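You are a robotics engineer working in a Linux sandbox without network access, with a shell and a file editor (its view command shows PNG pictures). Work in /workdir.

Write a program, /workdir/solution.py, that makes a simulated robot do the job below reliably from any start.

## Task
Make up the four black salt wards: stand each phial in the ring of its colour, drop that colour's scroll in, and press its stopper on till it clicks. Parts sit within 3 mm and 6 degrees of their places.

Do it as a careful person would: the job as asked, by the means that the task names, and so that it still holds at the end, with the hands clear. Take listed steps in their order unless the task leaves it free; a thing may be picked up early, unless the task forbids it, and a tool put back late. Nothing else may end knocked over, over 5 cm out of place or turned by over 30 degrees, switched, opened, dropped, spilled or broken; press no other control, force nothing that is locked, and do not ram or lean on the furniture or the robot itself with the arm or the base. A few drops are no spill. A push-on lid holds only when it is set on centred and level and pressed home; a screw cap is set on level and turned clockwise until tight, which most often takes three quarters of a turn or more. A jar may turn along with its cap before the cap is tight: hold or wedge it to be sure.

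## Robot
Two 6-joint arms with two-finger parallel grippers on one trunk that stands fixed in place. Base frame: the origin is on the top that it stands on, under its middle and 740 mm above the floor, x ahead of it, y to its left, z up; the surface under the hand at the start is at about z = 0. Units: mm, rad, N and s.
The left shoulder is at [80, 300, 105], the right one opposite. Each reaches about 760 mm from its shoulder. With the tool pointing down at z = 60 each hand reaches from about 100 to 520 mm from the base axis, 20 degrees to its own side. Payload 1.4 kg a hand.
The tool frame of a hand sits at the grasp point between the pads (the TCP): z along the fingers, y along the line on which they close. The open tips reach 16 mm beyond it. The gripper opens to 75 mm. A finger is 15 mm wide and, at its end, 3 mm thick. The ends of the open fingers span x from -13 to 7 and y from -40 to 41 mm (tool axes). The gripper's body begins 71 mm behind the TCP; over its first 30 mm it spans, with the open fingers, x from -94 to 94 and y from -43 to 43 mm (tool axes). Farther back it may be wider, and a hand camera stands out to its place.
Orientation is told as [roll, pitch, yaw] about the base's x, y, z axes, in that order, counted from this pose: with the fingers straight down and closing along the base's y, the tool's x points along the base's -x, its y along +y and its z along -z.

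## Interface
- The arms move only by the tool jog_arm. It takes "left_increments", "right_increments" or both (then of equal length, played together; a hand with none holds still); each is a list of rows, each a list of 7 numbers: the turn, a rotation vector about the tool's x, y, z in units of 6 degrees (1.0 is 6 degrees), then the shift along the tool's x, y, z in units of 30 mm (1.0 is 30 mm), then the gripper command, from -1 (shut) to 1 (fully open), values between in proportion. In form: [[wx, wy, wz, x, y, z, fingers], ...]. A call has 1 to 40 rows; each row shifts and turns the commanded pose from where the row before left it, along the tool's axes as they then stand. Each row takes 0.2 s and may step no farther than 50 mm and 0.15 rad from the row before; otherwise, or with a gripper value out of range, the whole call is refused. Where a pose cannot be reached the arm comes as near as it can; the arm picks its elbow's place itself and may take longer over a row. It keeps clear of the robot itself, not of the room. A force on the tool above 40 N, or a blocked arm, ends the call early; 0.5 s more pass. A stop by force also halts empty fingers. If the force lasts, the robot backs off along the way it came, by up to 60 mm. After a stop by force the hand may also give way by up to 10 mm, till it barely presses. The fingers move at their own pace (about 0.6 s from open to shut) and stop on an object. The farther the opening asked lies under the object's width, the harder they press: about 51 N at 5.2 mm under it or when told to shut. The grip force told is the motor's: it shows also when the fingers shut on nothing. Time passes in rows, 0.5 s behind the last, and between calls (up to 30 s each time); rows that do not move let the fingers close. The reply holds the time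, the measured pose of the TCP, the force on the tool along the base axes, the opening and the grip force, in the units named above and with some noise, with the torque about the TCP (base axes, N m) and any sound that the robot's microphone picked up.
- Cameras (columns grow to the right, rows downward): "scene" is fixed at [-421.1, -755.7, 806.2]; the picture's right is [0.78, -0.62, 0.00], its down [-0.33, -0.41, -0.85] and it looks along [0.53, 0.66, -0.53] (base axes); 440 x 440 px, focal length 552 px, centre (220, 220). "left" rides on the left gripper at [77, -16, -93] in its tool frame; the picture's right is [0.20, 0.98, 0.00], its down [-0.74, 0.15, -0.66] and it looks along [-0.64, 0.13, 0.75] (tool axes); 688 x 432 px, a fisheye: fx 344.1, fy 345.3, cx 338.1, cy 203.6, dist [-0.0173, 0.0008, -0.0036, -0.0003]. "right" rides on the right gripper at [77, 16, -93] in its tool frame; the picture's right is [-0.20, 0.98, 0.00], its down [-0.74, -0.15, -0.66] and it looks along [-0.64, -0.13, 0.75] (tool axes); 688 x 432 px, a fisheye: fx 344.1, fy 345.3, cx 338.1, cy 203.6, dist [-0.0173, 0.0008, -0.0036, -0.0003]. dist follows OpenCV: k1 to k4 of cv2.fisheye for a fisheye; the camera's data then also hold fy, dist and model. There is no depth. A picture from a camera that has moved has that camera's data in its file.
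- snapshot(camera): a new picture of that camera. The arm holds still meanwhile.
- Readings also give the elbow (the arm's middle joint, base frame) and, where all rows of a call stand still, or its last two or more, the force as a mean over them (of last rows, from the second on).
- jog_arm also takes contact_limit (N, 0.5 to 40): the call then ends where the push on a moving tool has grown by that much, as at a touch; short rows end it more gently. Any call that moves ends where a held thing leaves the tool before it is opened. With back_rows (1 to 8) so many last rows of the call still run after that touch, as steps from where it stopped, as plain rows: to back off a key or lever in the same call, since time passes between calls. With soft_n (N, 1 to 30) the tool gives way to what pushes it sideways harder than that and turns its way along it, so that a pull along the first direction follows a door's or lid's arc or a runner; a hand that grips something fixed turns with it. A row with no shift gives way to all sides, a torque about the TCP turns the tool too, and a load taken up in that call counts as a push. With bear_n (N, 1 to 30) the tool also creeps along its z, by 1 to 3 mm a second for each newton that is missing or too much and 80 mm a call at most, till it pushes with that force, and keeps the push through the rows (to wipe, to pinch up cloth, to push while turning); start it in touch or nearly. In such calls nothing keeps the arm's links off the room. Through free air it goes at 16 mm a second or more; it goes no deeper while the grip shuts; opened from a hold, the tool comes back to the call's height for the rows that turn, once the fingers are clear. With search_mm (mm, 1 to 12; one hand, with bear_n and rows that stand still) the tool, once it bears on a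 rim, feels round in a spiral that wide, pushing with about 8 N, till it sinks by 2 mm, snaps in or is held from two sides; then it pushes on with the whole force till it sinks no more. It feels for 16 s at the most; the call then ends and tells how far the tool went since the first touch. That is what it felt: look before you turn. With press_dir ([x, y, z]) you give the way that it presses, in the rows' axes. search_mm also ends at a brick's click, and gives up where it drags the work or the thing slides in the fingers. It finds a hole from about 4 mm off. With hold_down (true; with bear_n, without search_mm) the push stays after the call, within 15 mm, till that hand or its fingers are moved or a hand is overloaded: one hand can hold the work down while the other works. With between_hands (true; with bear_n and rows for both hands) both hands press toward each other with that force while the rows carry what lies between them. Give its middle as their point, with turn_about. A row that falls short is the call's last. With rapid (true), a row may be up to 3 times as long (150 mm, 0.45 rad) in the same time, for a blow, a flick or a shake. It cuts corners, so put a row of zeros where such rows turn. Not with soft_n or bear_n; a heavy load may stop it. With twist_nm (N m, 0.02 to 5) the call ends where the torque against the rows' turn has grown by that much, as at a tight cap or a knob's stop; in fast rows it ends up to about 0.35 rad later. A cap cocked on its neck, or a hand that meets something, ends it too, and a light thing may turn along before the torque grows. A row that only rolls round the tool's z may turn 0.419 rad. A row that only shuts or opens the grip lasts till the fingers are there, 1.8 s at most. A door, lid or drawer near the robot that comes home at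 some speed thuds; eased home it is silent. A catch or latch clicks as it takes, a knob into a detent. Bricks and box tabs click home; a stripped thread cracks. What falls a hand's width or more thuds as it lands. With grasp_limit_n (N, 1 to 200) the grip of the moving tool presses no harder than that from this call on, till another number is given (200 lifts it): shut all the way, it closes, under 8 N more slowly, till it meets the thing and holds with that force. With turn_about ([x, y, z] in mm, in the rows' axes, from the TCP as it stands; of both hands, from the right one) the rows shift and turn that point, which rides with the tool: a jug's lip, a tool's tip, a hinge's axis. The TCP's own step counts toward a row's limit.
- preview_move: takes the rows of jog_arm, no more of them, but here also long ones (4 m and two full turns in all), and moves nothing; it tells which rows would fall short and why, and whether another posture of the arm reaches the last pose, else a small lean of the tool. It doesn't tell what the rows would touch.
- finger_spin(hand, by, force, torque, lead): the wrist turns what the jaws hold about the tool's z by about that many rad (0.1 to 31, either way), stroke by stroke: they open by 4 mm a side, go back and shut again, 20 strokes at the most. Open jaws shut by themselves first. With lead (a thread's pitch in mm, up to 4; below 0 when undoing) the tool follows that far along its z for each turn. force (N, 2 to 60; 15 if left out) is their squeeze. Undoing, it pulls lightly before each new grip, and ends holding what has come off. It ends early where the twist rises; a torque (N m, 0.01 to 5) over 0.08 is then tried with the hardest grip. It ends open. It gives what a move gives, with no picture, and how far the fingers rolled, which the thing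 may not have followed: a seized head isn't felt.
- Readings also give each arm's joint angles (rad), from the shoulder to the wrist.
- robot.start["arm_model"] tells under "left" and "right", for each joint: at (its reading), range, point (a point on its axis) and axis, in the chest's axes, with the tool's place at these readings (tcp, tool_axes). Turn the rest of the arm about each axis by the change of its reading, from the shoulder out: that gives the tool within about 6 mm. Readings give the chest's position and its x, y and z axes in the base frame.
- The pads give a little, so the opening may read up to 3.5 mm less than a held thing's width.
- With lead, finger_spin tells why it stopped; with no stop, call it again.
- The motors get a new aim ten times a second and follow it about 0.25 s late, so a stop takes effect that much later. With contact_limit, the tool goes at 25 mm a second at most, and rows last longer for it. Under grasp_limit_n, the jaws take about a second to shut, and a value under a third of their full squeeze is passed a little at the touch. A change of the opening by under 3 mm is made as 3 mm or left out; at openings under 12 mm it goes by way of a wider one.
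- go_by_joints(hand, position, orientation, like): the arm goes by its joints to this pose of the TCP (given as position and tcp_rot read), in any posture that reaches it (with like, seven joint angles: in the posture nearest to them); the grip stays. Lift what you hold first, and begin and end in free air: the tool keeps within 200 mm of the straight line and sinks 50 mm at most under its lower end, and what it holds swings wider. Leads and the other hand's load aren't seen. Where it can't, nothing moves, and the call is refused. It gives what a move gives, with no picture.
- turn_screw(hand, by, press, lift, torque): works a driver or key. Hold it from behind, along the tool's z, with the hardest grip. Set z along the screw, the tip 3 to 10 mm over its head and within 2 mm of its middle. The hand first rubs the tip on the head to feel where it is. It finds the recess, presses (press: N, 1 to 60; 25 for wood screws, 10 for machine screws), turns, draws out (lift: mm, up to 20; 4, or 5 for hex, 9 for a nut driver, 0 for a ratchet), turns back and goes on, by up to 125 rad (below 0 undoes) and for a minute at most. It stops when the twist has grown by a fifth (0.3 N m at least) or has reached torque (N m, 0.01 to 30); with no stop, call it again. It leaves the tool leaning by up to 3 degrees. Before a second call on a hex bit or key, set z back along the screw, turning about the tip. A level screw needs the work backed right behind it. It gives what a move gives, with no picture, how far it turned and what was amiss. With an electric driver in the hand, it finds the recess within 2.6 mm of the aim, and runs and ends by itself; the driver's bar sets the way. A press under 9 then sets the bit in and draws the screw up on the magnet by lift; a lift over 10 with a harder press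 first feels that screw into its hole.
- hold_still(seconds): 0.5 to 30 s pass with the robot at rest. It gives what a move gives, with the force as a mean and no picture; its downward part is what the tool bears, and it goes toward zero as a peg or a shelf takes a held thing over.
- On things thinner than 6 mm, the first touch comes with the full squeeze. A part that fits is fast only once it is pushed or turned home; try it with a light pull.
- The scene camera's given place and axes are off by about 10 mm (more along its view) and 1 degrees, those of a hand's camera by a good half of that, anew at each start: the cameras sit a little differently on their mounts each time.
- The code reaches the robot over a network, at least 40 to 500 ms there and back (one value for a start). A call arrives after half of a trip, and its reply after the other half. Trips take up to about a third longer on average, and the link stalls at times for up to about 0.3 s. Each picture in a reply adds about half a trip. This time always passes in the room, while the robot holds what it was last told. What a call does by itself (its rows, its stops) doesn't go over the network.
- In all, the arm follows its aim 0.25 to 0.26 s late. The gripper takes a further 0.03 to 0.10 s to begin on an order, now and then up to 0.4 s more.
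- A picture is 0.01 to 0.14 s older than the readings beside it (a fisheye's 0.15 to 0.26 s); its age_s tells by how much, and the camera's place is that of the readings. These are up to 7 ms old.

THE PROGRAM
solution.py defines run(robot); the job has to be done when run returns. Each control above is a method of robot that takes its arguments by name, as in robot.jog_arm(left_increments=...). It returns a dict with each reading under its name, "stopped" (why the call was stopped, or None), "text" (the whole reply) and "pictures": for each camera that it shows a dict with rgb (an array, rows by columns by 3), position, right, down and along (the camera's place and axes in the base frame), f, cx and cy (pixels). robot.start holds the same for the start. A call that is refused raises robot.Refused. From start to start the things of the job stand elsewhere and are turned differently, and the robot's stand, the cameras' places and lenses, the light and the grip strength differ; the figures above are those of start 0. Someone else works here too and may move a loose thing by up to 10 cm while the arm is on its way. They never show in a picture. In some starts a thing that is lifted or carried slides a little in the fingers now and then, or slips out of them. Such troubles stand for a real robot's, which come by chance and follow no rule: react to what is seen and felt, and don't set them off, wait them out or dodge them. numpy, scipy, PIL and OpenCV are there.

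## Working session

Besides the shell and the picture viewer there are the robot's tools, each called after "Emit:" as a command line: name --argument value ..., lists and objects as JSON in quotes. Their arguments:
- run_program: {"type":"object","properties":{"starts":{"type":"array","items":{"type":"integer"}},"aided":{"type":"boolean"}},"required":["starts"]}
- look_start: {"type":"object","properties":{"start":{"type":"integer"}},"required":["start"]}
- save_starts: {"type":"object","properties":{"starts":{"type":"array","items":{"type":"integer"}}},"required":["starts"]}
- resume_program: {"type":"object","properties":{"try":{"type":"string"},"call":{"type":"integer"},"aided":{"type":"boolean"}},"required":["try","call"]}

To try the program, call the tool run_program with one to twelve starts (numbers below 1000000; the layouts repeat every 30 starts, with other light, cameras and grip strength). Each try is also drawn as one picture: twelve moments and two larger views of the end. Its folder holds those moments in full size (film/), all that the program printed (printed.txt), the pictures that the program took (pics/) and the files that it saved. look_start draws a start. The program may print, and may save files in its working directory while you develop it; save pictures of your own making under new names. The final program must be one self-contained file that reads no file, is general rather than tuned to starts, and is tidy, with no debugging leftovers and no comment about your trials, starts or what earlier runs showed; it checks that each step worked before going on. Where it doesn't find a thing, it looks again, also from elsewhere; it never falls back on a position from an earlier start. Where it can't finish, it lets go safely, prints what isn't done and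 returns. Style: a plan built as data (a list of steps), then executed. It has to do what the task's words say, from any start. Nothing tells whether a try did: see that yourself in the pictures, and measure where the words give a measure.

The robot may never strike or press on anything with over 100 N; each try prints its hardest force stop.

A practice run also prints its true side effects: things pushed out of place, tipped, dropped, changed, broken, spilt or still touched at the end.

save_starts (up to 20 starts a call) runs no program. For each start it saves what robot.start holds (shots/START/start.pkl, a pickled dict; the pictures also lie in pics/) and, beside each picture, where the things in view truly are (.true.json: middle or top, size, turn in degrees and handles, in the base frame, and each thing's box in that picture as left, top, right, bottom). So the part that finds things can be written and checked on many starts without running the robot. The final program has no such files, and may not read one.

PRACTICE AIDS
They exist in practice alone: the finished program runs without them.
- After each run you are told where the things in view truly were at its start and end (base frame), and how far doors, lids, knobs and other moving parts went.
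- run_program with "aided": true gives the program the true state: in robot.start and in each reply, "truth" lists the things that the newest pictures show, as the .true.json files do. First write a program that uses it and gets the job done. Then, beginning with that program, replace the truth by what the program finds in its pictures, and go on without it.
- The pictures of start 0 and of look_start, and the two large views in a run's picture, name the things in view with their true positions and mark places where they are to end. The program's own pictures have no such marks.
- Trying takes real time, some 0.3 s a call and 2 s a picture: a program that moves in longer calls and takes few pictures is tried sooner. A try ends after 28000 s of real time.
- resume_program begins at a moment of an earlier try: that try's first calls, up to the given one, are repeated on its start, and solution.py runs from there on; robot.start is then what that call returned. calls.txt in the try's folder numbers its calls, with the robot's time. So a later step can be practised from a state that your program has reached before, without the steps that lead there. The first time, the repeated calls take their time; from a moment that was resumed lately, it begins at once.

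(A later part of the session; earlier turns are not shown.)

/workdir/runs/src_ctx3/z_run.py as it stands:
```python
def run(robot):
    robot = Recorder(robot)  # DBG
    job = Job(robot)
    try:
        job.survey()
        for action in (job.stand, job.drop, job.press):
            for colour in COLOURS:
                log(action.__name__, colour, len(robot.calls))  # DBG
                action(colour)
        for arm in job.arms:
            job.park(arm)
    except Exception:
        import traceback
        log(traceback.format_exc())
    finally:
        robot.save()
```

```bash
cd /workdir && cat src/k_job.py src/z_run.py
```

```text
# ---------------------------------------------------------------- the job

ASIDE = [(0, 0), (0, 0), (1.2, 0), (-1.2, 0), (0, 1), (0, -1), (2.4, 0), (-2.4, 0)]


class Job:
    def __init__(self, robot):
        self.arms = [Arm(robot, hand) for hand in HANDS]
        self.world = World(self.arms)
        self.planner = Planner(self.world)
        self.clicked = set()

    # Moving and looking

    def park(self, arm, poses=PARKED):
        q = arm.polar(*poses[arm.hand])
        if abs(arm.q - q).max() > 5 * DEG:
            arm.follow(self.planner.route(arm, q))

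    def travel(self, arm, pose):
        self.park(self.arms[1 - self.arms.index(arm)])
        arm.slack = np.zeros(6)
        arm.follow(self.planner.route(arm, arm.joints_for(pose[None])[0]))

    def look(self, arm, strict=False):
        """Take a picture and take in what it shows."""
        view = arm.snapshot()
        if arm.load:
            load = view.find_load()
            if strict and not load:
                raise Setback(f"the {arm.load} does not show in the hand")
            arm.load = view.load = load or arm.load
        self.world.observe(view)
        arm.slack = view.slack
        return view

    def survey(self):
        for arm in reversed(self.arms):
            views = []
            with contextlib.suppress(Setback):
                for pose in SURVEY[arm.hand]:
                    arm.follow(arm.joint_line([arm.q, arm.polar(*pose)]))
                    views.append(arm.snapshot())
                arm.follow(arm.joint_line([arm.q, arm.polar(*PARKED[arm.hand])]))
            arm.find_fingers(views or [arm.snapshot()])
            log("fingers", (arm.mount - arm.told_mount)[:3, 3].round(1))  # DBG
            self.world.views += views
        self.world.take_stock()

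    def tour(self, place):
        """Yield pictures of a place from several sides, then of the whole table."""
        stops = [] if place is None else self.planner.vantages(place)[:4]
        stops += [(arm, shifted(arm.true_tool(arm.polar(*pose), 0), arm.overhang * UP))
                  for arm in reversed(self.arms) for pose in SURVEY[arm.hand]]
        for arm, pose in stops:
            if self.planner.roomy(arm, pose):
                self.travel(arm, pose)
                yield self.look(arm)

    def locate(self, kind, colour):
        """A part's pose; if that isn't known, the part is looked for from at least two sides."""
        world, key, views = self.world, (kind, colour), []
        last = world.last_seen.get(key)
        for view in () if key in world.things else self.tour(last and last.centre):
            views.append(view)
            log("  locate", key, last and last.centre)  # DBG
            if len(views) > 1:
                world.search(views[-6:], world.loose(colour), 0.5 if len(views) > 3 else 0.65)
            home = world.home(*key)
            if home and key not in world.things and world.votes(home, views) > 1:
                world.things[key] = home
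            if key in world.things:
                break
        if key not in world.things:
            # It may have been taken for another part of its colour.
            for other in world.loose(colour):
                world.forget(other)
            world.search(views, world.loose(colour), 0.45)
        if key not in world.things:
            raise Lost(f"the {colour} {kind} is nowhere to be seen")
        return world.things[key]

    def locate_holder(self):
        """Find the holder anew by its rings, and with it all that stands in it."""
        world, riders, views = self.world, self.world.riders, []
        log("  locate holder")  # DBG
        for view in self.tour(np.mean([thing.centre for thing in riders], 0) if riders else None):
            views.append(view)
            world.boxes.pop("holder", None)
            for thing in riders:
                world.forget(thing.key)
            world.search(views[-6:], {("ring", colour) for colour in COLOURS}, 0.55)
            world.carry_along(riders)
            if world.fit_holder(views[-6:]):
                return
        raise Lost("the holder is nowhere to be seen")

    def inspect(self):
        """Look at the holder from several sides; find it anew if it has moved, and forget what has left it."""
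        world, views = self.world, []
        if "holder" in world.boxes:
            views = list(itertools.islice(self.tour(world.boxes["holder"].pose[:3, 3]), 3))
        if len([view for view in world.views_of(world.riders) if view in views]) < 2:
            self.locate_holder()
            views = world.views[-2:]
        for thing in world.riders:
            if thing.kind != "ring" and world.votes(thing, views) < 0:
                log("  inspect forgets", thing)  # DBG
                world.forget(thing.key)

    # Handling a part

    def goal(self, kind, colour):
        """Where a part is to be let go."""
        if self.world.home(kind, colour) is None:
            raise Setback(f"the {colour} {FITS[kind].taker} has left its place")
        taker = self.world.things[FITS[kind].taker, colour]
        mouth = taker.centre + taker.axis * BODIES[taker.kind][-1][1]
        return Thing(kind, colour, mouth + UP * (rest_height(kind, UP) - FITS[kind].entry))

    def pick(self, hop):
        arm, grip, world, key = hop.arm, GRIPS[hop.thing.kind], self.world, hop.thing.key
        self.planner.tried.append((arm, key, hop.grasp))
        arm.opening = open_width(hop.thing.kind)
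        self.travel(arm, backed(hop.grasp, grip.rise))
        self.look(arm)
        world.reconsider(world.things[key])
        if key not in world.things:
            raise Setback(f"the {hop.thing} is not where it was")
        thing = world.things[key]
        if thing.kind == "scroll":
            thing = Thing(*key, thing.centre, thing.axis * np.sign(thing.axis @ hop.thing.axis))
        grasp = grasp_poses(thing, align(hop.thing.axis, thing.axis) @ hop.grasp[:3, :3])
        log("   grasp shift", (grasp - hop.grasp)[:3, 3].round(1), "at", grasp[:3, 3].round(1), thing.state.round(2))  # DBG
        if np.linalg.norm(thing.centre - hop.thing.centre) > 8 or thing.axis @ hop.thing.axis < np.cos(12 * DEG):
            raise Setback(f"the {thing} has shifted")
        for share in (0.6, 0.3, 0.12):
            arm.move(backed(grasp, share * grip.rise))
        arm.move(grasp, touching=True)
        log("   at grasp", (arm.miss(grasp) @ grasp[:3, :3]).round(1))  # DBG
        world.forget(key)
        arm.grip(0, grip.force)
        log("   gripped", arm.width, arm.reply[f"{arm.hand}_grip_force"], (arm.miss(grasp) @ grasp[:3, :3]).round(1))  # DBG
        if not -5 < arm.width - diameter(thing.kind) < 2:
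            raise Setback(f"the fingers missed the {thing}")
        load = thing.carried(np.linalg.inv(arm.tool))
        arm.load = Thing(*key, load.centre * [1, 0, 1], unit(load.axis * [1, 0, 1]))
        while (rest := thing.centre[2] + 0.8 * grip.rise - arm.load.carried(arm.tool).centre[2]) > 10:
            arm.move(shifted(arm.tool, rest * UP))
            self.look(arm, strict=True)

    def release(self, arm):
        """Let the load go and back away from it."""
        left, arm.load = arm.load.carried(arm.tool), None
        self.world.last_seen[left.key] = left
        arm.grip(open_width(left.kind))
        arm.move(backed(arm.tool, GRIPS[left.kind].rise))

    def set_down(self, arm, target):
        """Leave the load on a free spot."""
        pose = self.planner.placing(arm, target)
        self.travel(arm, shifted(pose, 0.8 * GRIPS[target.kind].rise * UP))
        self.look(arm)
        pose = holding_poses(arm.load, target, pose[:3, :3])
        for gap in (14, 6):
            arm.move(shifted(pose, gap * UP))
        arm.move(shifted(pose, -UP), 3, touching=True)
        log("   set down", arm.miss(pose).round(1), arm.force)  # DBG
        self.release(arm)
        self.locate(*target.key)

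    def fetch(self, kind, colour):
        """Take a part in a hand that can bring it to its goal."""
        for _ in range(5):
            target = self.goal(kind, colour)
            arm = next((arm for arm in self.arms if arm.load), None)
            if arm is None:
                thing = self.locate(kind, colour)
                ends = (1, -1) if kind == "scroll" and not thing.upright else (1,)
                hop = min((self.planner.first_hop(Thing(kind, colour, thing.centre, end * thing.axis), target)
                           for end in ends), key=lambda hop: hop.cost)
                if not np.isfinite(hop.cost):
                    self.world.forget(thing.key)
                    raise Setback(f"no grasp brings the {thing} to its place")
                self.pick(hop)
                if hop.final:
                    return hop.arm
                self.set_down(hop.arm, hop.target)
            elif np.isfinite(self.planner.placings(arm, target)[0]):
                return arm
            else:
                self.set_down(arm, self.planner.refuge(arm))
        raise Setback(f"the {colour} {kind} won't come to lie well")

    def aim(self, arm, pose, aside=(0, 0)):
        """The tool pose like this one that brings the load to its goal, moved outward and sideways by so much."""
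        pose = holding_poses(arm.load, self.goal(*arm.load.key), pose[:3, :3])
        log("   aim", arm.miss(pose).round(1), "lean", round(np.arccos(-pose[2, 2]) / DEG), self.goal(*arm.load.key).centre.round(1))  # DBG
        return shifted(pose, turn(arm.chain.azimuth(pose[:3, 3]) * UP) @ [*aside, 0])

    def approach(self, arm):
        """Bring the load over its opening, making sure that this is still there; returns the tool's pose for its goal."""
        world, (kind, colour), fit = self.world, arm.load.key, FITS[arm.load.kind]

        def votes():
            view = self.look(arm, strict=True)
            return world.votes(world.things[fit.taker, colour], [view])

        for inspected in (False, True):
            pose = self.planner.placing(arm, self.goal(kind, colour))
            hover = shifted(pose, (fit.entry + 16) * UP)
            afar = backed(hover, 50)
            self.travel(arm, afar if self.planner.roomy(arm, afar, 5) else hover)
            trust = votes()
            if trust >= 0 or inspected:
                arm.move(shifted(self.aim(arm, pose), (fit.entry + 12) * UP))
                trust += 2 * votes()
            log("   trust", trust)  # DBG
            if trust > 0 or inspected:
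                return pose
            self.inspect()

    def insert(self, arm):
        """Lower the load into its opening, aiming a little aside if it catches; returns the tool's pose for its goal."""
        pose, fit, arm.sounds = self.approach(arm), FITS[arm.load.kind], ""
        for aside in ASIDE:
            pose = self.aim(arm, pose, aside)
            arm.settle(shifted(pose, (fit.entry + 4) * UP), fit.tolerance)
            arm.move(shifted(arm.tool, -(arm.miss(pose)[2] - fit.entry + 8) * UP), 4, touching=True)
            log("   entering", aside, (arm.miss(pose) @ turn(arm.chain.azimuth(pose[:3, 3]) * UP) - fit.entry * UP).round(1), round(arm.force, 1))  # DBG
            if arm.miss(pose)[2] < fit.entry - 4.3:
                return pose
            arm.move(shifted(pose, (fit.entry + 16) * UP))
            self.look(arm, strict=True)
        trouble = Setback(f"the {arm.load} won't go into the {fit.taker}")
        self.let_go()
        raise trouble

    def confirm(self, arm, kind, colour):
        """Make sure that a picture, from here or from farther back, shows the part in its place."""
        world = self.world
        home = world.things[kind, colour] = world.home(kind, colour)
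        farther = itertools.islice(self.tour(home.centre), 3)
        if not any(world.votes(home, [view]) > 0 for view in itertools.chain([self.look(arm)], farther)):
            world.forget(home.key)
            raise Setback(f"the {home} is not in its place")
        log("   in place", (home.state - home.expected).round(2))  # DBG

    # The steps

    def stand(self, arm, pose):
        arm.move(shifted(arm.tool, -(arm.miss(pose)[2] - 0.5) * UP), 5, touching=True)
        log("   down", arm.miss(pose).round(1), round(arm.force, 1))  # DBG
        if arm.miss(pose)[2] > 8:
            raise Setback(f"the {arm.load} jams in its ring")
        self.release(arm)

    def drop(self, arm, pose):
        arm.move(shifted(arm.tool, -arm.miss(pose)[2] * UP), 5, touching=True)
        log("   down", arm.miss(pose).round(1), round(arm.force, 1))  # DBG
        self.release(arm)

    def press(self, arm, pose):
        q = arm.line(arm.tool, shifted(arm.tool, -arm.miss(pose)[2] * UP))[-1]
        with contextlib.suppress(Setback):
            for force in itertools.takewhile(lambda _: "snap" not in arm.sounds, PRESSES):
                arm.bear(q, force)
                log("   bear", force, arm.miss(pose).round(1), arm.reply[f"{arm.hand}_contact_force"], arm.width, arm.sounds)  # DBG
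                height = arm.miss(pose)[2]
                if height > 2.5 or (height < -8 and arm.force < 4):
                    break
        with contextlib.suppress(Setback):
            arm.bear(q, 0)
        log("   eased", arm.miss(pose).round(1), round(arm.force, 1))  # DBG
        if "snap" not in arm.sounds:
            raise Setback(f"the {arm.load} did not click")
        self.clicked.add(arm.load.colour)
        self.release(arm)

    def done(self, step):
        return self.world.at_home(step.kind, step.colour) and (step.action != "press" or step.colour in self.clicked)

    def carry_out(self, step):
        key = step.kind, step.colour
        self.let_go(keep=key)
        if self.world.home(*key) is None or "holder" not in self.world.boxes:
            self.locate_holder()
        if not any(arm.load for arm in self.arms):
            self.locate(*key)
        if not self.done(step):
            arm = self.fetch(*key)
            getattr(self, step.action)(arm, self.insert(arm))
            self.confirm(arm, *key)

    def recover(self):
        """After a setback: give up a part that is no longer held, and get the hands into free air."""
        for arm in self.arms:
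            if arm.load and not arm.width > diameter(arm.load.kind) - 5:
                self.world.last_seen[arm.load.key], arm.load = arm.load.carried(arm.tool), None
            if arm.load is None and arm.opening == 0:
                arm.grip(open_width("stopper"))
            raised = shifted(arm.tool, 35 * UP)
            for pose in () if arm.tool[2, 3] > 140 else [raised] if arm.load else [backed(arm.tool, 40), raised]:
                with contextlib.suppress(Setback):
                    arm.move(pose, touching=True)
                    break

    def let_go(self, keep=None):
        """Set down whatever else is in a hand."""
        for arm in self.arms:
            if arm.load and arm.load.key != keep:
                self.set_down(arm, self.planner.refuge(arm))
# ---------------------------------------------------------------- the plan

@dataclass(frozen=True)
class Step:
    action: str
    kind: str
    colour: str


PLAN = [Step(action, kind, colour) for action, kind in (("stand", "phial"), ("drop", "scroll"), ("press", "stopper"))
        for colour in COLOURS]
ROUNDS, ATTEMPTS = 5, 4


def attempt(robot, task, *arguments):
    """Run a task; returns the trouble that stopped it, if any."""
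    try:
        task(*arguments)
    except (Setback, robot.Refused) as trouble:
        print(f"setback: {trouble}")
        log("  SETBACK", trouble)  # DBG
        return trouble
    return None


def due(job, step):
    """Whether the step is the next one for its ward."""
    return step is next((other for other in PLAN if other.colour == step.colour and not job.done(other)), None)


def persist(robot, job, step):
    """Try a step until it is done; after every second setback, set the part down and check the holder."""
    for number in range(1, ATTEMPTS + 1):
        log(step.action, step.colour, len(robot.calls))  # DBG
        trouble = attempt(robot, job.carry_out, step)
        if trouble:
            attempt(robot, job.recover)
        if trouble and number % 2 == 0:
            attempt(robot, job.let_go)
            attempt(robot, job.inspect)
        if isinstance(trouble, Lost) or not due(job, step):
            break


def run(robot):
    robot = Recorder(robot)  # DBG
    try: main(robot)  # DBG
    except Exception: import traceback; log(traceback.format_exc()); print(traceback.format_exc())  # DBG
    finally: robot.save()  # DBG
def main(robot):  # DBG
    job = Job(robot)
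    attempt(robot, job.survey)
    for _ in range(ROUNDS):
        for step in PLAN:
            if due(job, step):
                persist(robot, job, step)
        attempt(robot, job.let_go)
        attempt(robot, job.inspect)
        if all(job.done(step) for step in PLAN):
            break
    for poses, arm in itertools.product((PARKED, RESTING), job.arms):
        attempt(robot, job.park, arm, poses)
    for step in PLAN:
        if not job.done(step):
            print(f"not done: {step.action} the {step.colour} {step.kind}")
    log("LEFT", [(step.kind, step.colour) for step in PLAN if not job.done(step)])  # DBG
```

```bash
cd /workdir && cat src/d_things.py src/g_world.py
```

```text
# ---------------------------------------------------------------- the parts

@dataclass
class Patch:
    """A coloured convex piece of a round part, as (radius, height) pairs; its core hides some of it."""
    profile: list
    core: list = None
    white: bool = False

    @property
    def height(self):
        return np.mean([height for _, height in self.profile])


@dataclass
class Fit:
    """How a kind of part is put in: into what, how deep, how exactly, and at what height its centre ends."""
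    taker: str
    entry: float
    tolerance: float
    height: float


BODIES = {
    "ring": [(21.8, 0)],
    "phial": [(12.6, -50), (12.6, 50)],
    "scroll": [(6.75, -18.05), (7.7, -17.1), (7.7, 17.1), (6.75, 18.05)],
    "stopper": [(8.5, -14), (13.2, -6), (13.2, 6), (9, 8.2), (4, 9)],
}
PATCHES = {
    "ring": [Patch([(21.8, 0)], [(14.4, 0.01)])],
    "phial": [Patch([(12.54, -16.4), (12.54, 4)], [(12.54, 4.01)]),
              Patch([(12.72, 46), (12.72, 50)], [(10.3, 50.01)], white=True)],
    "scroll": [Patch(BODIES["scroll"])],
    "stopper": [Patch(BODIES["stopper"][1:], [(9.7, -6.01), (8.5, -14)])],
}
FITS = {"phial": Fit("ring", 22, 0.6, 60), "scroll": Fit("phial", 14, 1.1, 80), "stopper": Fit("phial", 8, 0.8, 115.6)}
HOLDER, RING_PITCH = np.array([224.0, 68, 32]), 54.0
BOARDS = {"phial board": np.array([290.0, 240, 18]), "stopper board": np.array([290.0, 150, 18])}
LEAFLET, LEAFLET_LEAN = np.array([40.0, 430, 282]), 20 * DEG
BOARD_TOP = 18.0
SEATS = {BOARD_TOP: 4.0, HOLDER[2]: 10.0}
FLOORS = {"ring": [HOLDER[2]], "phial": [*SEATS.values(), 0], "scroll": [0, BOARD_TOP], "stopper": [0, BOARD_TOP]}
TILTS = {"ring": [], "phial": [90], "scroll": [90], "stopper": [63, 90, 131, 180]}
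CIRCLE = bearing(np.arange(40) * 2 * np.pi / 40)[:, :2]

# One finger in the tool frame, y counted from its pad: the edges that the hand camera sees, and its bulk.
FINGER_OUTLINE = np.array([[-32.8, 1, -15], [-5.4, 0, 15.6], [6.3, 0.1, 16], [6.3, 2.8, 16], [6.3, 7.6, -11.3],
                           [6.3, 17.5, -35]])
FINGER_BULK = np.vstack([FINGER_OUTLINE[1:4], [[7, 29, -60], [7, 0, -60], [-72, 0, -60], [-72, 20, -60]]])
PAD = np.array([0, 0, 7.0])


def rest_height(kind, axis):
    """How far a part's centre lies above its lowest point."""
    return max(radius * max(1 - axis[2] ** 2, 0) ** 0.5 - height * axis[2] for radius, height in BODIES[kind])


def outline(eye, centre, axis, profile):
    """The corners of a round convex body's outline as seen from the eye."""
    circle = CIRCLE @ across(axis)
    points = np.concatenate([centre + height * axis + radius * circle for radius, height in profile])
    look, rays = unit(centre - eye), points - eye
    flat = rays @ across(look).T / (rays @ look)[:, None]
    return points[cv2.convexHull(np.float32(flat * 1000), returnPoints=False)[:, 0]]


def subdivide(line, counts):
    """Evenly spread points on each piece of a polyline, each with a second point just behind it."""
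    counts = np.maximum(np.asarray(counts, int), 1)
    piece = np.repeat(np.arange(len(counts)), counts)
    share = (np.arange(len(piece)) - (np.cumsum(counts) - counts)[piece] + 0.5) / counts[piece]
    return line[piece, None] + (share[:, None] + [0, 0.01])[..., None] * (line[piece + 1] - line[piece])[:, None]


class Thing:
    """A part in one resting place: its centre and axis, and what was assumed about them beforehand."""

    def __init__(self, kind, colour, centre, axis=UP, spread=None):
        self.kind, self.colour = kind, colour
        self.state = self.expected = np.r_[centre, axis]
        level = [0.4, 0.01, 0.01, 0.01] if abs(axis[2]) > 0.99 else [0.5, 0.15, 0.15, 0.04 if kind == "stopper" else 0.01]
        self.spread = np.array([20, 20, *level] if spread is None else spread, float)

    @classmethod
    def resting(cls, kind, colour, place, floor, axis=UP):
        return cls(kind, colour, [place[0], place[1], floor + rest_height(kind, axis)], axis)

    def __str__(self):
        return f"{self.colour} {self.kind}"

    @property
    def key(self):
        return self.kind, self.colour

    @property
    def centre(self):
        return self.state[:3]

    @property
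    def axis(self):
        return unit(self.state[3:])

    @property
    def upright(self):
        return self.axis[2] > np.cos(12 * DEG)

    def carried(self, motion):
        return Thing(self.kind, self.colour, apply(motion, self.centre), motion[:3, :3] @ self.axis, self.spread)

    @property
    def floor(self):
        return self.centre[2] - rest_height(self.kind, self.axis)

    def in_line(self, thing, eye):
        return unit(self.centre - eye) @ unit(thing.centre - eye) > 0.75

    def hides(self, thing, eye):
        nearer = np.linalg.norm(self.centre - eye) < np.linalg.norm(thing.centre - eye)
        return self.kind != "ring" and nearer and self.in_line(thing, eye)

    def silhouette(self, eye):
        return outline(eye, self.centre, self.axis, BODIES[self.kind])

    def shapes(self, eye, patch):
        """The outline of a patch and, if it lies in front, that of its core."""
        shapes = [outline(eye, self.centre, self.axis, patch.profile)]
        if patch.core:
            height = patch.core[0][1]
            if ((eye - self.centre) @ self.axis - height) * (height - patch.height) > 0:
                shapes.append(outline(eye, self.centre, self.axis, patch.core))
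        return shapes
# ---------------------------------------------------------------- what lies on the table

def postures(kind, tilt):
    """The axes of a part that lies with this tilt."""
    turns = np.arange(0, np.pi if kind == "scroll" else 2 * np.pi, 20 * DEG)
    return np.cos(tilt * DEG) * UP + np.sin(tilt * DEG) * bearing(turns if tilt < 180 else turns[:1])


def on_ray(view, pixel, kind, colour, floor, axis=UP):
    """A part resting on this floor whose colour shows at this pixel; None if that is off the table."""
    ray, patch = view.rays(pixel), PATCHES[kind][0].height * axis
    reach = (floor + rest_height(kind, axis) + patch[2] - view.eye[2]) / min(ray[2], -1e-3)
    return Thing.resting(kind, colour, view.eye + reach * ray - patch, floor, axis) if 0 < reach < 520 else None


def likeness(verdicts):
    """The mean match of some pictures, each counting as much as it has in view."""
    return sum(match * share for match, share, _ in verdicts) / (sum(share for _, share, _ in verdicts) + 0.1)


def support(thing, witnesses):
    """How well a thing's colour matches some pictures, and the thing moved to where they show it."""
    for _ in range(3):
        verdicts = [view.overlap(thing, clear) for view, clear in witnesses]
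        shifts = [shift for match, share, shift in verdicts if share > 0.5 and match > 0.05]
        shift = np.median(shifts, 0) if shifts else np.zeros(3)
        if np.linalg.norm(shift) < 0.7:
            break
        thing = thing.carried(frame(position=shift))
    return likeness(verdicts), thing


def polish(match, thing, witnesses):
    """Shift and turn a thing in small steps as long as its match grows."""
    steps = [(2, 0, 0), (0, 2, 0), (-2, 0, 0), (0, -2, 0)] + [(0, 0, 10), (0, 0, -10)] * int(abs(thing.axis[2]) < 0.9)
    for _ in range(8):
        trials = [Thing(*thing.key, thing.centre + [x, y, 0], turn(yaw * DEG * UP) @ thing.axis) for x, y, yaw in steps]
        matches = [likeness([view.overlap(trial, clear) for view, clear in witnesses]) for trial in trials]
        if max(matches) < match + 0.003:
            break
        match, thing = max(matches), trials[np.argmax(matches)]
    return match, thing, witnesses


def sharpness(thing, witnesses):
    """How much of a thing's outline these pictures show as edges."""
    shares = np.array([view.overlap(thing, clear)[1] for view, clear in witnesses])
    sightings = [view.measure(thing, clear, (4, 2.5, 2), (2, 2, 2, 0.08, 0.08)) for view, clear in witnesses]
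    return shares @ [sighting.quality if sighting else 0 for sighting in sightings] / (shares.sum() + 0.1)


def distinct(guesses, count):
    """The best guesses, each (score, thing, ...), that differ in their place or their axis."""
    kept = []
    for guess in sorted(guesses, key=lambda guess: -guess[0]):
        if all(np.linalg.norm((guess[1].state - other[1].state) / [8, 8, 8, 1, 1, 1]) > 1 for other in kept):
            kept.append(guess)
    return kept[:count]


class World:
    """The parts' poses, kept up to date from every picture."""

    def __init__(self, arms):
        self.arms = arms
        self.things, self.boxes, self.leaflet = {}, {}, None
        self.views, self.sightings, self.last_seen = [], [], {}

    @property
    def left_limit(self):
        """How far to the left the room is known to be free."""
        board = self.boxes.get("phial board")
        return max(self.arms[0].chain.base[1] + 110, board.pose[1, 3] + board.size[1] / 2 + 100 if board else 0)

    @property
    def riders(self):
        """The rings, and the parts that stand in the holder."""
        return [thing for thing in self.things.values() if thing.kind == "ring" or self.floor_at(thing.centre) == HOLDER[2]]

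    def home(self, kind, colour):
        """A part as it sits in its place; None as long as what takes it is not in its own."""
        taker = self.things.get((FITS[kind].taker, colour))
        if taker is None or not (taker.kind == "ring" or self.at_home(*taker.key)):
            return None
        centre = taker.centre + taker.axis * (FITS[kind].height - taker.centre[2])
        return Thing(kind, colour, centre, taker.axis, [0.8, 0.8, 0.8, 0.015, 0.015, 0.01])

    def at_home(self, kind, colour):
        home, thing = self.home(kind, colour), self.things.get((kind, colour))
        return bool(home and thing and np.linalg.norm(home.centre - thing.centre) < 5)

    def loose(self, colour):
        """The keys of a colour's parts that are neither in their places nor in a hand."""
        held = {arm.load.key for arm in self.arms if arm.load}
        return {(kind, colour) for kind in FITS if not self.at_home(kind, colour)} - held

    def views_of(self, things):
        """The pictures that confirm any of these things."""
        return [sighting.view for sighting in self.sightings if sighting.thing in things]

    def others(self, thing):
        return [other for other in self.things.values() if other.key != thing.key] + list(self.boxes.values())

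    def forget(self, key):
        if key in self.things:
            self.last_seen[key] = self.things.pop(key)

    def floor_at(self, place, margin=0):
        """The height of what lies under a place, with the boxes grown by the margin."""
        return max([0] + [box.size[2] for box in self.boxes.values() if box.footprint(place) < margin])

    def floors_for(self, kind, place):
        """The heights at which a part may stand about there; phials may stand in sockets."""
        tops = {self.floor_at(place, margin) for margin in (-20, 20)}
        return tops | {SEATS.get(top, top) for top in tops if kind == "phial"}

    def fit_holder(self, views):
        """Enter the holder, from the rings on its top; tells whether they are all known.

        A single ring that is missing is taken to be on that free place in the row which looks most like it.
        """
        rings = np.array([thing.centre for thing in self.things.values() if thing.kind == "ring"])
        if len(rings) < len(COLOURS) - 1:
            return False
        row = np.linalg.svd(rings - rings.mean(0))[2][0]
        for colour in (colour for colour in COLOURS if ("ring", colour) not in self.things):
            places = [ring + side * RING_PITCH * row for ring in rings for side in (1, -1)]
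            gaps = np.linalg.norm(np.array(places)[:, None] - rings, axis=2) / RING_PITCH
            guesses = [Thing("ring", colour, place) for place, gap in zip(places, gaps) if 0.5 < gap.min() and gap.max() < 3.5]
            matches = [support(guess, self.witnesses(guess, views))[0] for guess in guesses]
            if max(matches, default=0) < 0.15:
                return False
            self.things["ring", colour] = guesses[np.argmax(matches)]
            rings = np.vstack([rings, self.things["ring", colour].centre])
        self.boxes["holder"] = Box(frame(turn(np.arctan2(row[1], row[0]) * UP), rings.mean(0) * [1, 1, 0.5]), HOLDER)
        return True

    def carry_along(self, riders):
        """Enter parts that have moved as one body, once two of them have been found again."""
        pairs = [(old.centre, self.things[old.key].centre) for old in riders if old.key in self.things]
        if len(pairs) > 1:
            (first, first_now), (last, last_now) = pairs[0], pairs[-1]
            if abs(np.linalg.norm(last - first) - np.linalg.norm(last_now - first_now)) < 4:
                rotation = turn(angle_about(UP, last - first, last_now - first_now) * UP)
                motion = frame(rotation, (first_now - rotation @ first) * [1, 1, 0])
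                for old in riders:
                    self.things.setdefault(old.key, Thing(*old.key, apply(motion, old.centre)))

    def rough_sightings(self, view):
        """Upright parts that one picture shows by their shape alone, before the arms are calibrated."""
        clear = view.open
        for colour in COLOURS:
            for pixel, area in view.blobs(colour):
                guesses = []
                for kind in BODIES:
                    floor = np.mean(FLOORS[kind])
                    thing = on_ray(view, pixel, kind, colour, floor)
                    if thing is None or view.overlap(thing, clear)[1] < 0.9 or (kind != "ring" and view.on_paper(pixel, area)):
                        continue
                    scale = np.sqrt(view.render(thing, PATCHES[kind][0])[1].sum() / area)
                    if 0.85 < scale < 1.25:
                        thing.state = np.r_[view.eye + (thing.centre - view.eye) * scale, UP]
                        thing.state[:3] += view.overlap(thing, clear)[2]
                        guesses.append((view.overlap(thing, clear)[0], thing))
                score, thing = max(guesses, key=lambda guess: guess[0], default=(0, None))
                sighting = view.measure(thing, clear, (4, 3, 2), (8, 8, 8, 0.06, 0.06)) if score > 0.7 else None
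                if sighting:
                    yield sighting

    def calibrate(self):
        """A first fit of the arms' errors, from parts that several pictures agree on."""
        for view in self.views:
            view.place()
        rough, agreed = [s for view in self.views for s in self.rough_sightings(view)], []
        for kind, colour in itertools.product(BODIES, COLOURS):
            same = [s for s in rough if (s.thing.kind, s.thing.colour) == (kind, colour)]
            groups = [[t for t in same if np.linalg.norm(t.thing.centre - s.thing.centre) < 45] for s in same]
            group = max(groups, key=len, default=[])
            if len(group) > 1:
                thing = Thing.resting(kind, colour, np.median([s.thing.centre for s in group], 0), np.mean(FLOORS[kind]))
                thing.spread[2] += np.ptp(FLOORS[kind])
                agreed += [replace(s, thing=thing) for s in group]
        for tolerance in (60, 20, 8, 4):
            adjust(self.arms, agreed, 2, tolerance)
        for view in self.views:
            view.place()

    def take_stock(self):
        """Find everything in the pictures so far; a first pass over the upright parts serves to calibrate the arms."""
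        self.calibrate()
        for least, tilted in ((0.55, False), (0.45, True)):
            self.things, self.sightings = {}, []
            self.boxes = find_boards(self.views)
            self.leaflet = find_leaflet(self.views, self.boxes.values())
            self.search(self.views, set(itertools.product(BODIES, COLOURS)), least, tilted)
            for _ in range(2):
                self.fit_holder(self.views)
                self.refit()
        self.fit_holder(self.views)

    def seeds(self, kind, colour, views):
        """Each patch of the part's colour that nothing else accounts for: an upright guess, the view and the pixel."""
        known = [thing for thing in self.things.values() if thing.colour == colour]
        floors = set(FLOORS[kind])
        if kind != "ring" and (kind, colour) in self.last_seen:
            floors |= SEATS.keys()
        for view in views:
            taken = [np.float32(view.pixels(thing.silhouette(view.eye))) for thing in known]
            for (pixel, area), floor in itertools.product(view.blobs(shade(kind, colour)), floors):
                thing = on_ray(view, pixel, kind, colour, floor)
                if thing is None or any(cv2.pointPolygonTest(shape, pixel, False) > 0 for shape in taken):
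                    continue
                if kind != "ring" and floor not in self.floors_for(kind, thing.centre):
                    continue
                printed = self.leaflet and self.leaflet.distance(np.linspace(view.eye, thing.centre, 40)).min() < -12
                if not printed and 0.1 < area / max(view.render(thing, PATCHES[kind][0])[1].sum(), 1) < 1.7:
                    yield thing, view, pixel

    def witnesses(self, thing, views):
        """The nearest pictures of a thing's place, each with the pixels that count for it."""
        facing = [view for view in views if sample(view.open, view.pixels(thing.centre))]
        facing.sort(key=lambda view: np.linalg.norm(view.eye - thing.centre))
        return [(view, view.clear(thing, self.others(thing))) for view in facing[:6]]

    def find(self, kind, colour, views, tilted):
        """The pose of a part that fits these pictures best, and how well it fits."""
        guesses, tried = [], []
        for seed, origin, pixel in self.seeds(kind, colour, views):
            if all(np.linalg.norm(seed.centre - place) > 6 for place in tried):
                tried.append(seed.centre)
                witnesses = self.witnesses(seed, views)
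                guesses.append((*support(seed, witnesses), witnesses, origin, pixel))
        upright = distinct(guesses, 4)
        finalists = [polish(*guess[:3]) for guess in upright]
        for tilt in TILTS[kind] if tilted else ():
            guesses = []
            for (_, seed, witnesses, origin, pixel), axis in itertools.product(upright, postures(kind, tilt)):
                thing = Thing.resting(kind, colour, seed.centre, seed.floor, axis)
                if kind == "phial":
                    thing = on_ray(origin, pixel, kind, colour, self.floor_at(seed.centre), axis) or thing
                guesses.append((*support(thing, witnesses), witnesses))
            finalists += [polish(*guess) for guess in distinct(guesses, 3)]
        usual = self.last_seen[kind, colour].axis if (kind, colour) in self.last_seen else UP
        verdicts = [((match + sharpness(thing, witnesses)) / 2 - 0.04 * (thing.axis @ usual < 0.8), thing)
                    for match, thing, witnesses in finalists if match > 0.25]
        return max(verdicts, key=lambda verdict: verdict[0], default=(0, None))

    def search(self, views, wanted, least, any_pose=True):
        """Enter those of the wanted parts that these pictures show, the plainest first."""
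        for tilted, enough in ((False, 0.78), (any_pose, least)):
            for colour in COLOURS:
                while missing := [kind for kind in BODIES if (kind, colour) in wanted - self.things.keys()]:
                    guesses = [self.find(kind, colour, views, tilted) for kind in missing]
                    score, thing = max(guesses, key=lambda guess: guess[0])
                    if score < enough:
                        break
                    self.things[thing.key] = thing
                    self.sightings += filter(None, (self.sight(view, thing) for view in views if self.sightings))
                    thing.score = score  # DBG
                    log("   found", thing, round(score, 2), thing.state.round(2))  # DBG
        adjust(self.arms, self.sightings)

    def reconsider(self, thing):
        """Find a part anew if the latest picture leaves any doubt about it, with earlier ones if it hasn't moved."""
        view, views = self.views[-1], self.views_of([thing])
        if view not in views:
            views = [view]
        elif thing.upright and view.overlap(thing, view.clear(thing, self.others(thing)))[0] > 0.65:
            return
        else:
            self.sightings = [sighting for sighting in self.sightings if sighting.thing is not thing]
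        self.forget(thing.key)
        self.search(views, self.loose(thing.colour), 0.55)

    def sight(self, view, thing):
        """The thing as this picture shows it, if it is about where it should be."""
        if np.linalg.norm(thing.centre - view.eye) > 450 or unit(thing.centre - view.eye) @ view.pose[:3, 2] < 0.5:
            return None
        clear = view.clear(thing, self.others(thing))
        if view.overlap(thing, clear)[1] < 0.15:
            mouth_near = thing.kind == "phial" and np.linalg.norm(thing.centre + 50 * thing.axis - view.eye) < 220
            for any_edge in (False, True) if mouth_near else ():
                sighting = view.measure(thing, clear, (4, 2, 2), (2, 2, 0.3, 0.01, 0.01), any_edge)
                if sighting and sighting.quality > 0.5:
                    return sighting
            return None
        match, moved = support(thing, [(view, clear)])
        for guess in (thing, moved) if match > 0.2 else ():
            sighting = view.measure(guess, clear, (4, 2.5, 2))
            if sighting:
                return replace(sighting, thing=thing)
        return None

    def refit(self):
        """Measure every part anew in every picture so far."""
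        sightings = [self.sight(view, thing) for view in self.views for thing in self.things.values()]
        self.sightings = [sighting for sighting in sightings if sighting]
        adjust(self.arms, self.sightings, 3)
        for view in self.views:
            view.place()

    def observe(self, view):
        """Take in a new picture."""
        self.views.append(view)
        self.sightings += filter(None, (self.sight(view, thing) for thing in self.things.values()))
        adjust(self.arms, self.sightings)
        log("   view", len(self.views) - 1, " ".join(f"{s.thing.colour[0]}{s.thing.kind[:2]}:{s.misfit:.0f}" for s in self.sightings if s.view is view), (view.slack / DEG).round(2))  # DBG
        self.sightings = [sighting for sighting in self.sightings if sighting.view is not view or sighting.misfit < 8]

    def votes(self, thing, views):
        """How many more of these pictures show the thing where it should be than show that place without it."""
        total = 0
        for view in views:
            clear = view.clear(thing, self.others(thing))
            match, share, _ = view.overlap(thing, clear)
            if view in self.views_of([thing]):
                total += 1
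            elif share > 0.25:
                tint = view.tint(thing, clear) if thing.kind == "scroll" and thing.floor > HOLDER[2] else 0
                total += 1 if match > 0.3 or tint > 0.11 else -int(tint < 0.04)
                log("   votes", thing, round(match, 2), round(share, 2), round(tint, 2))  # DBG
        return total
```

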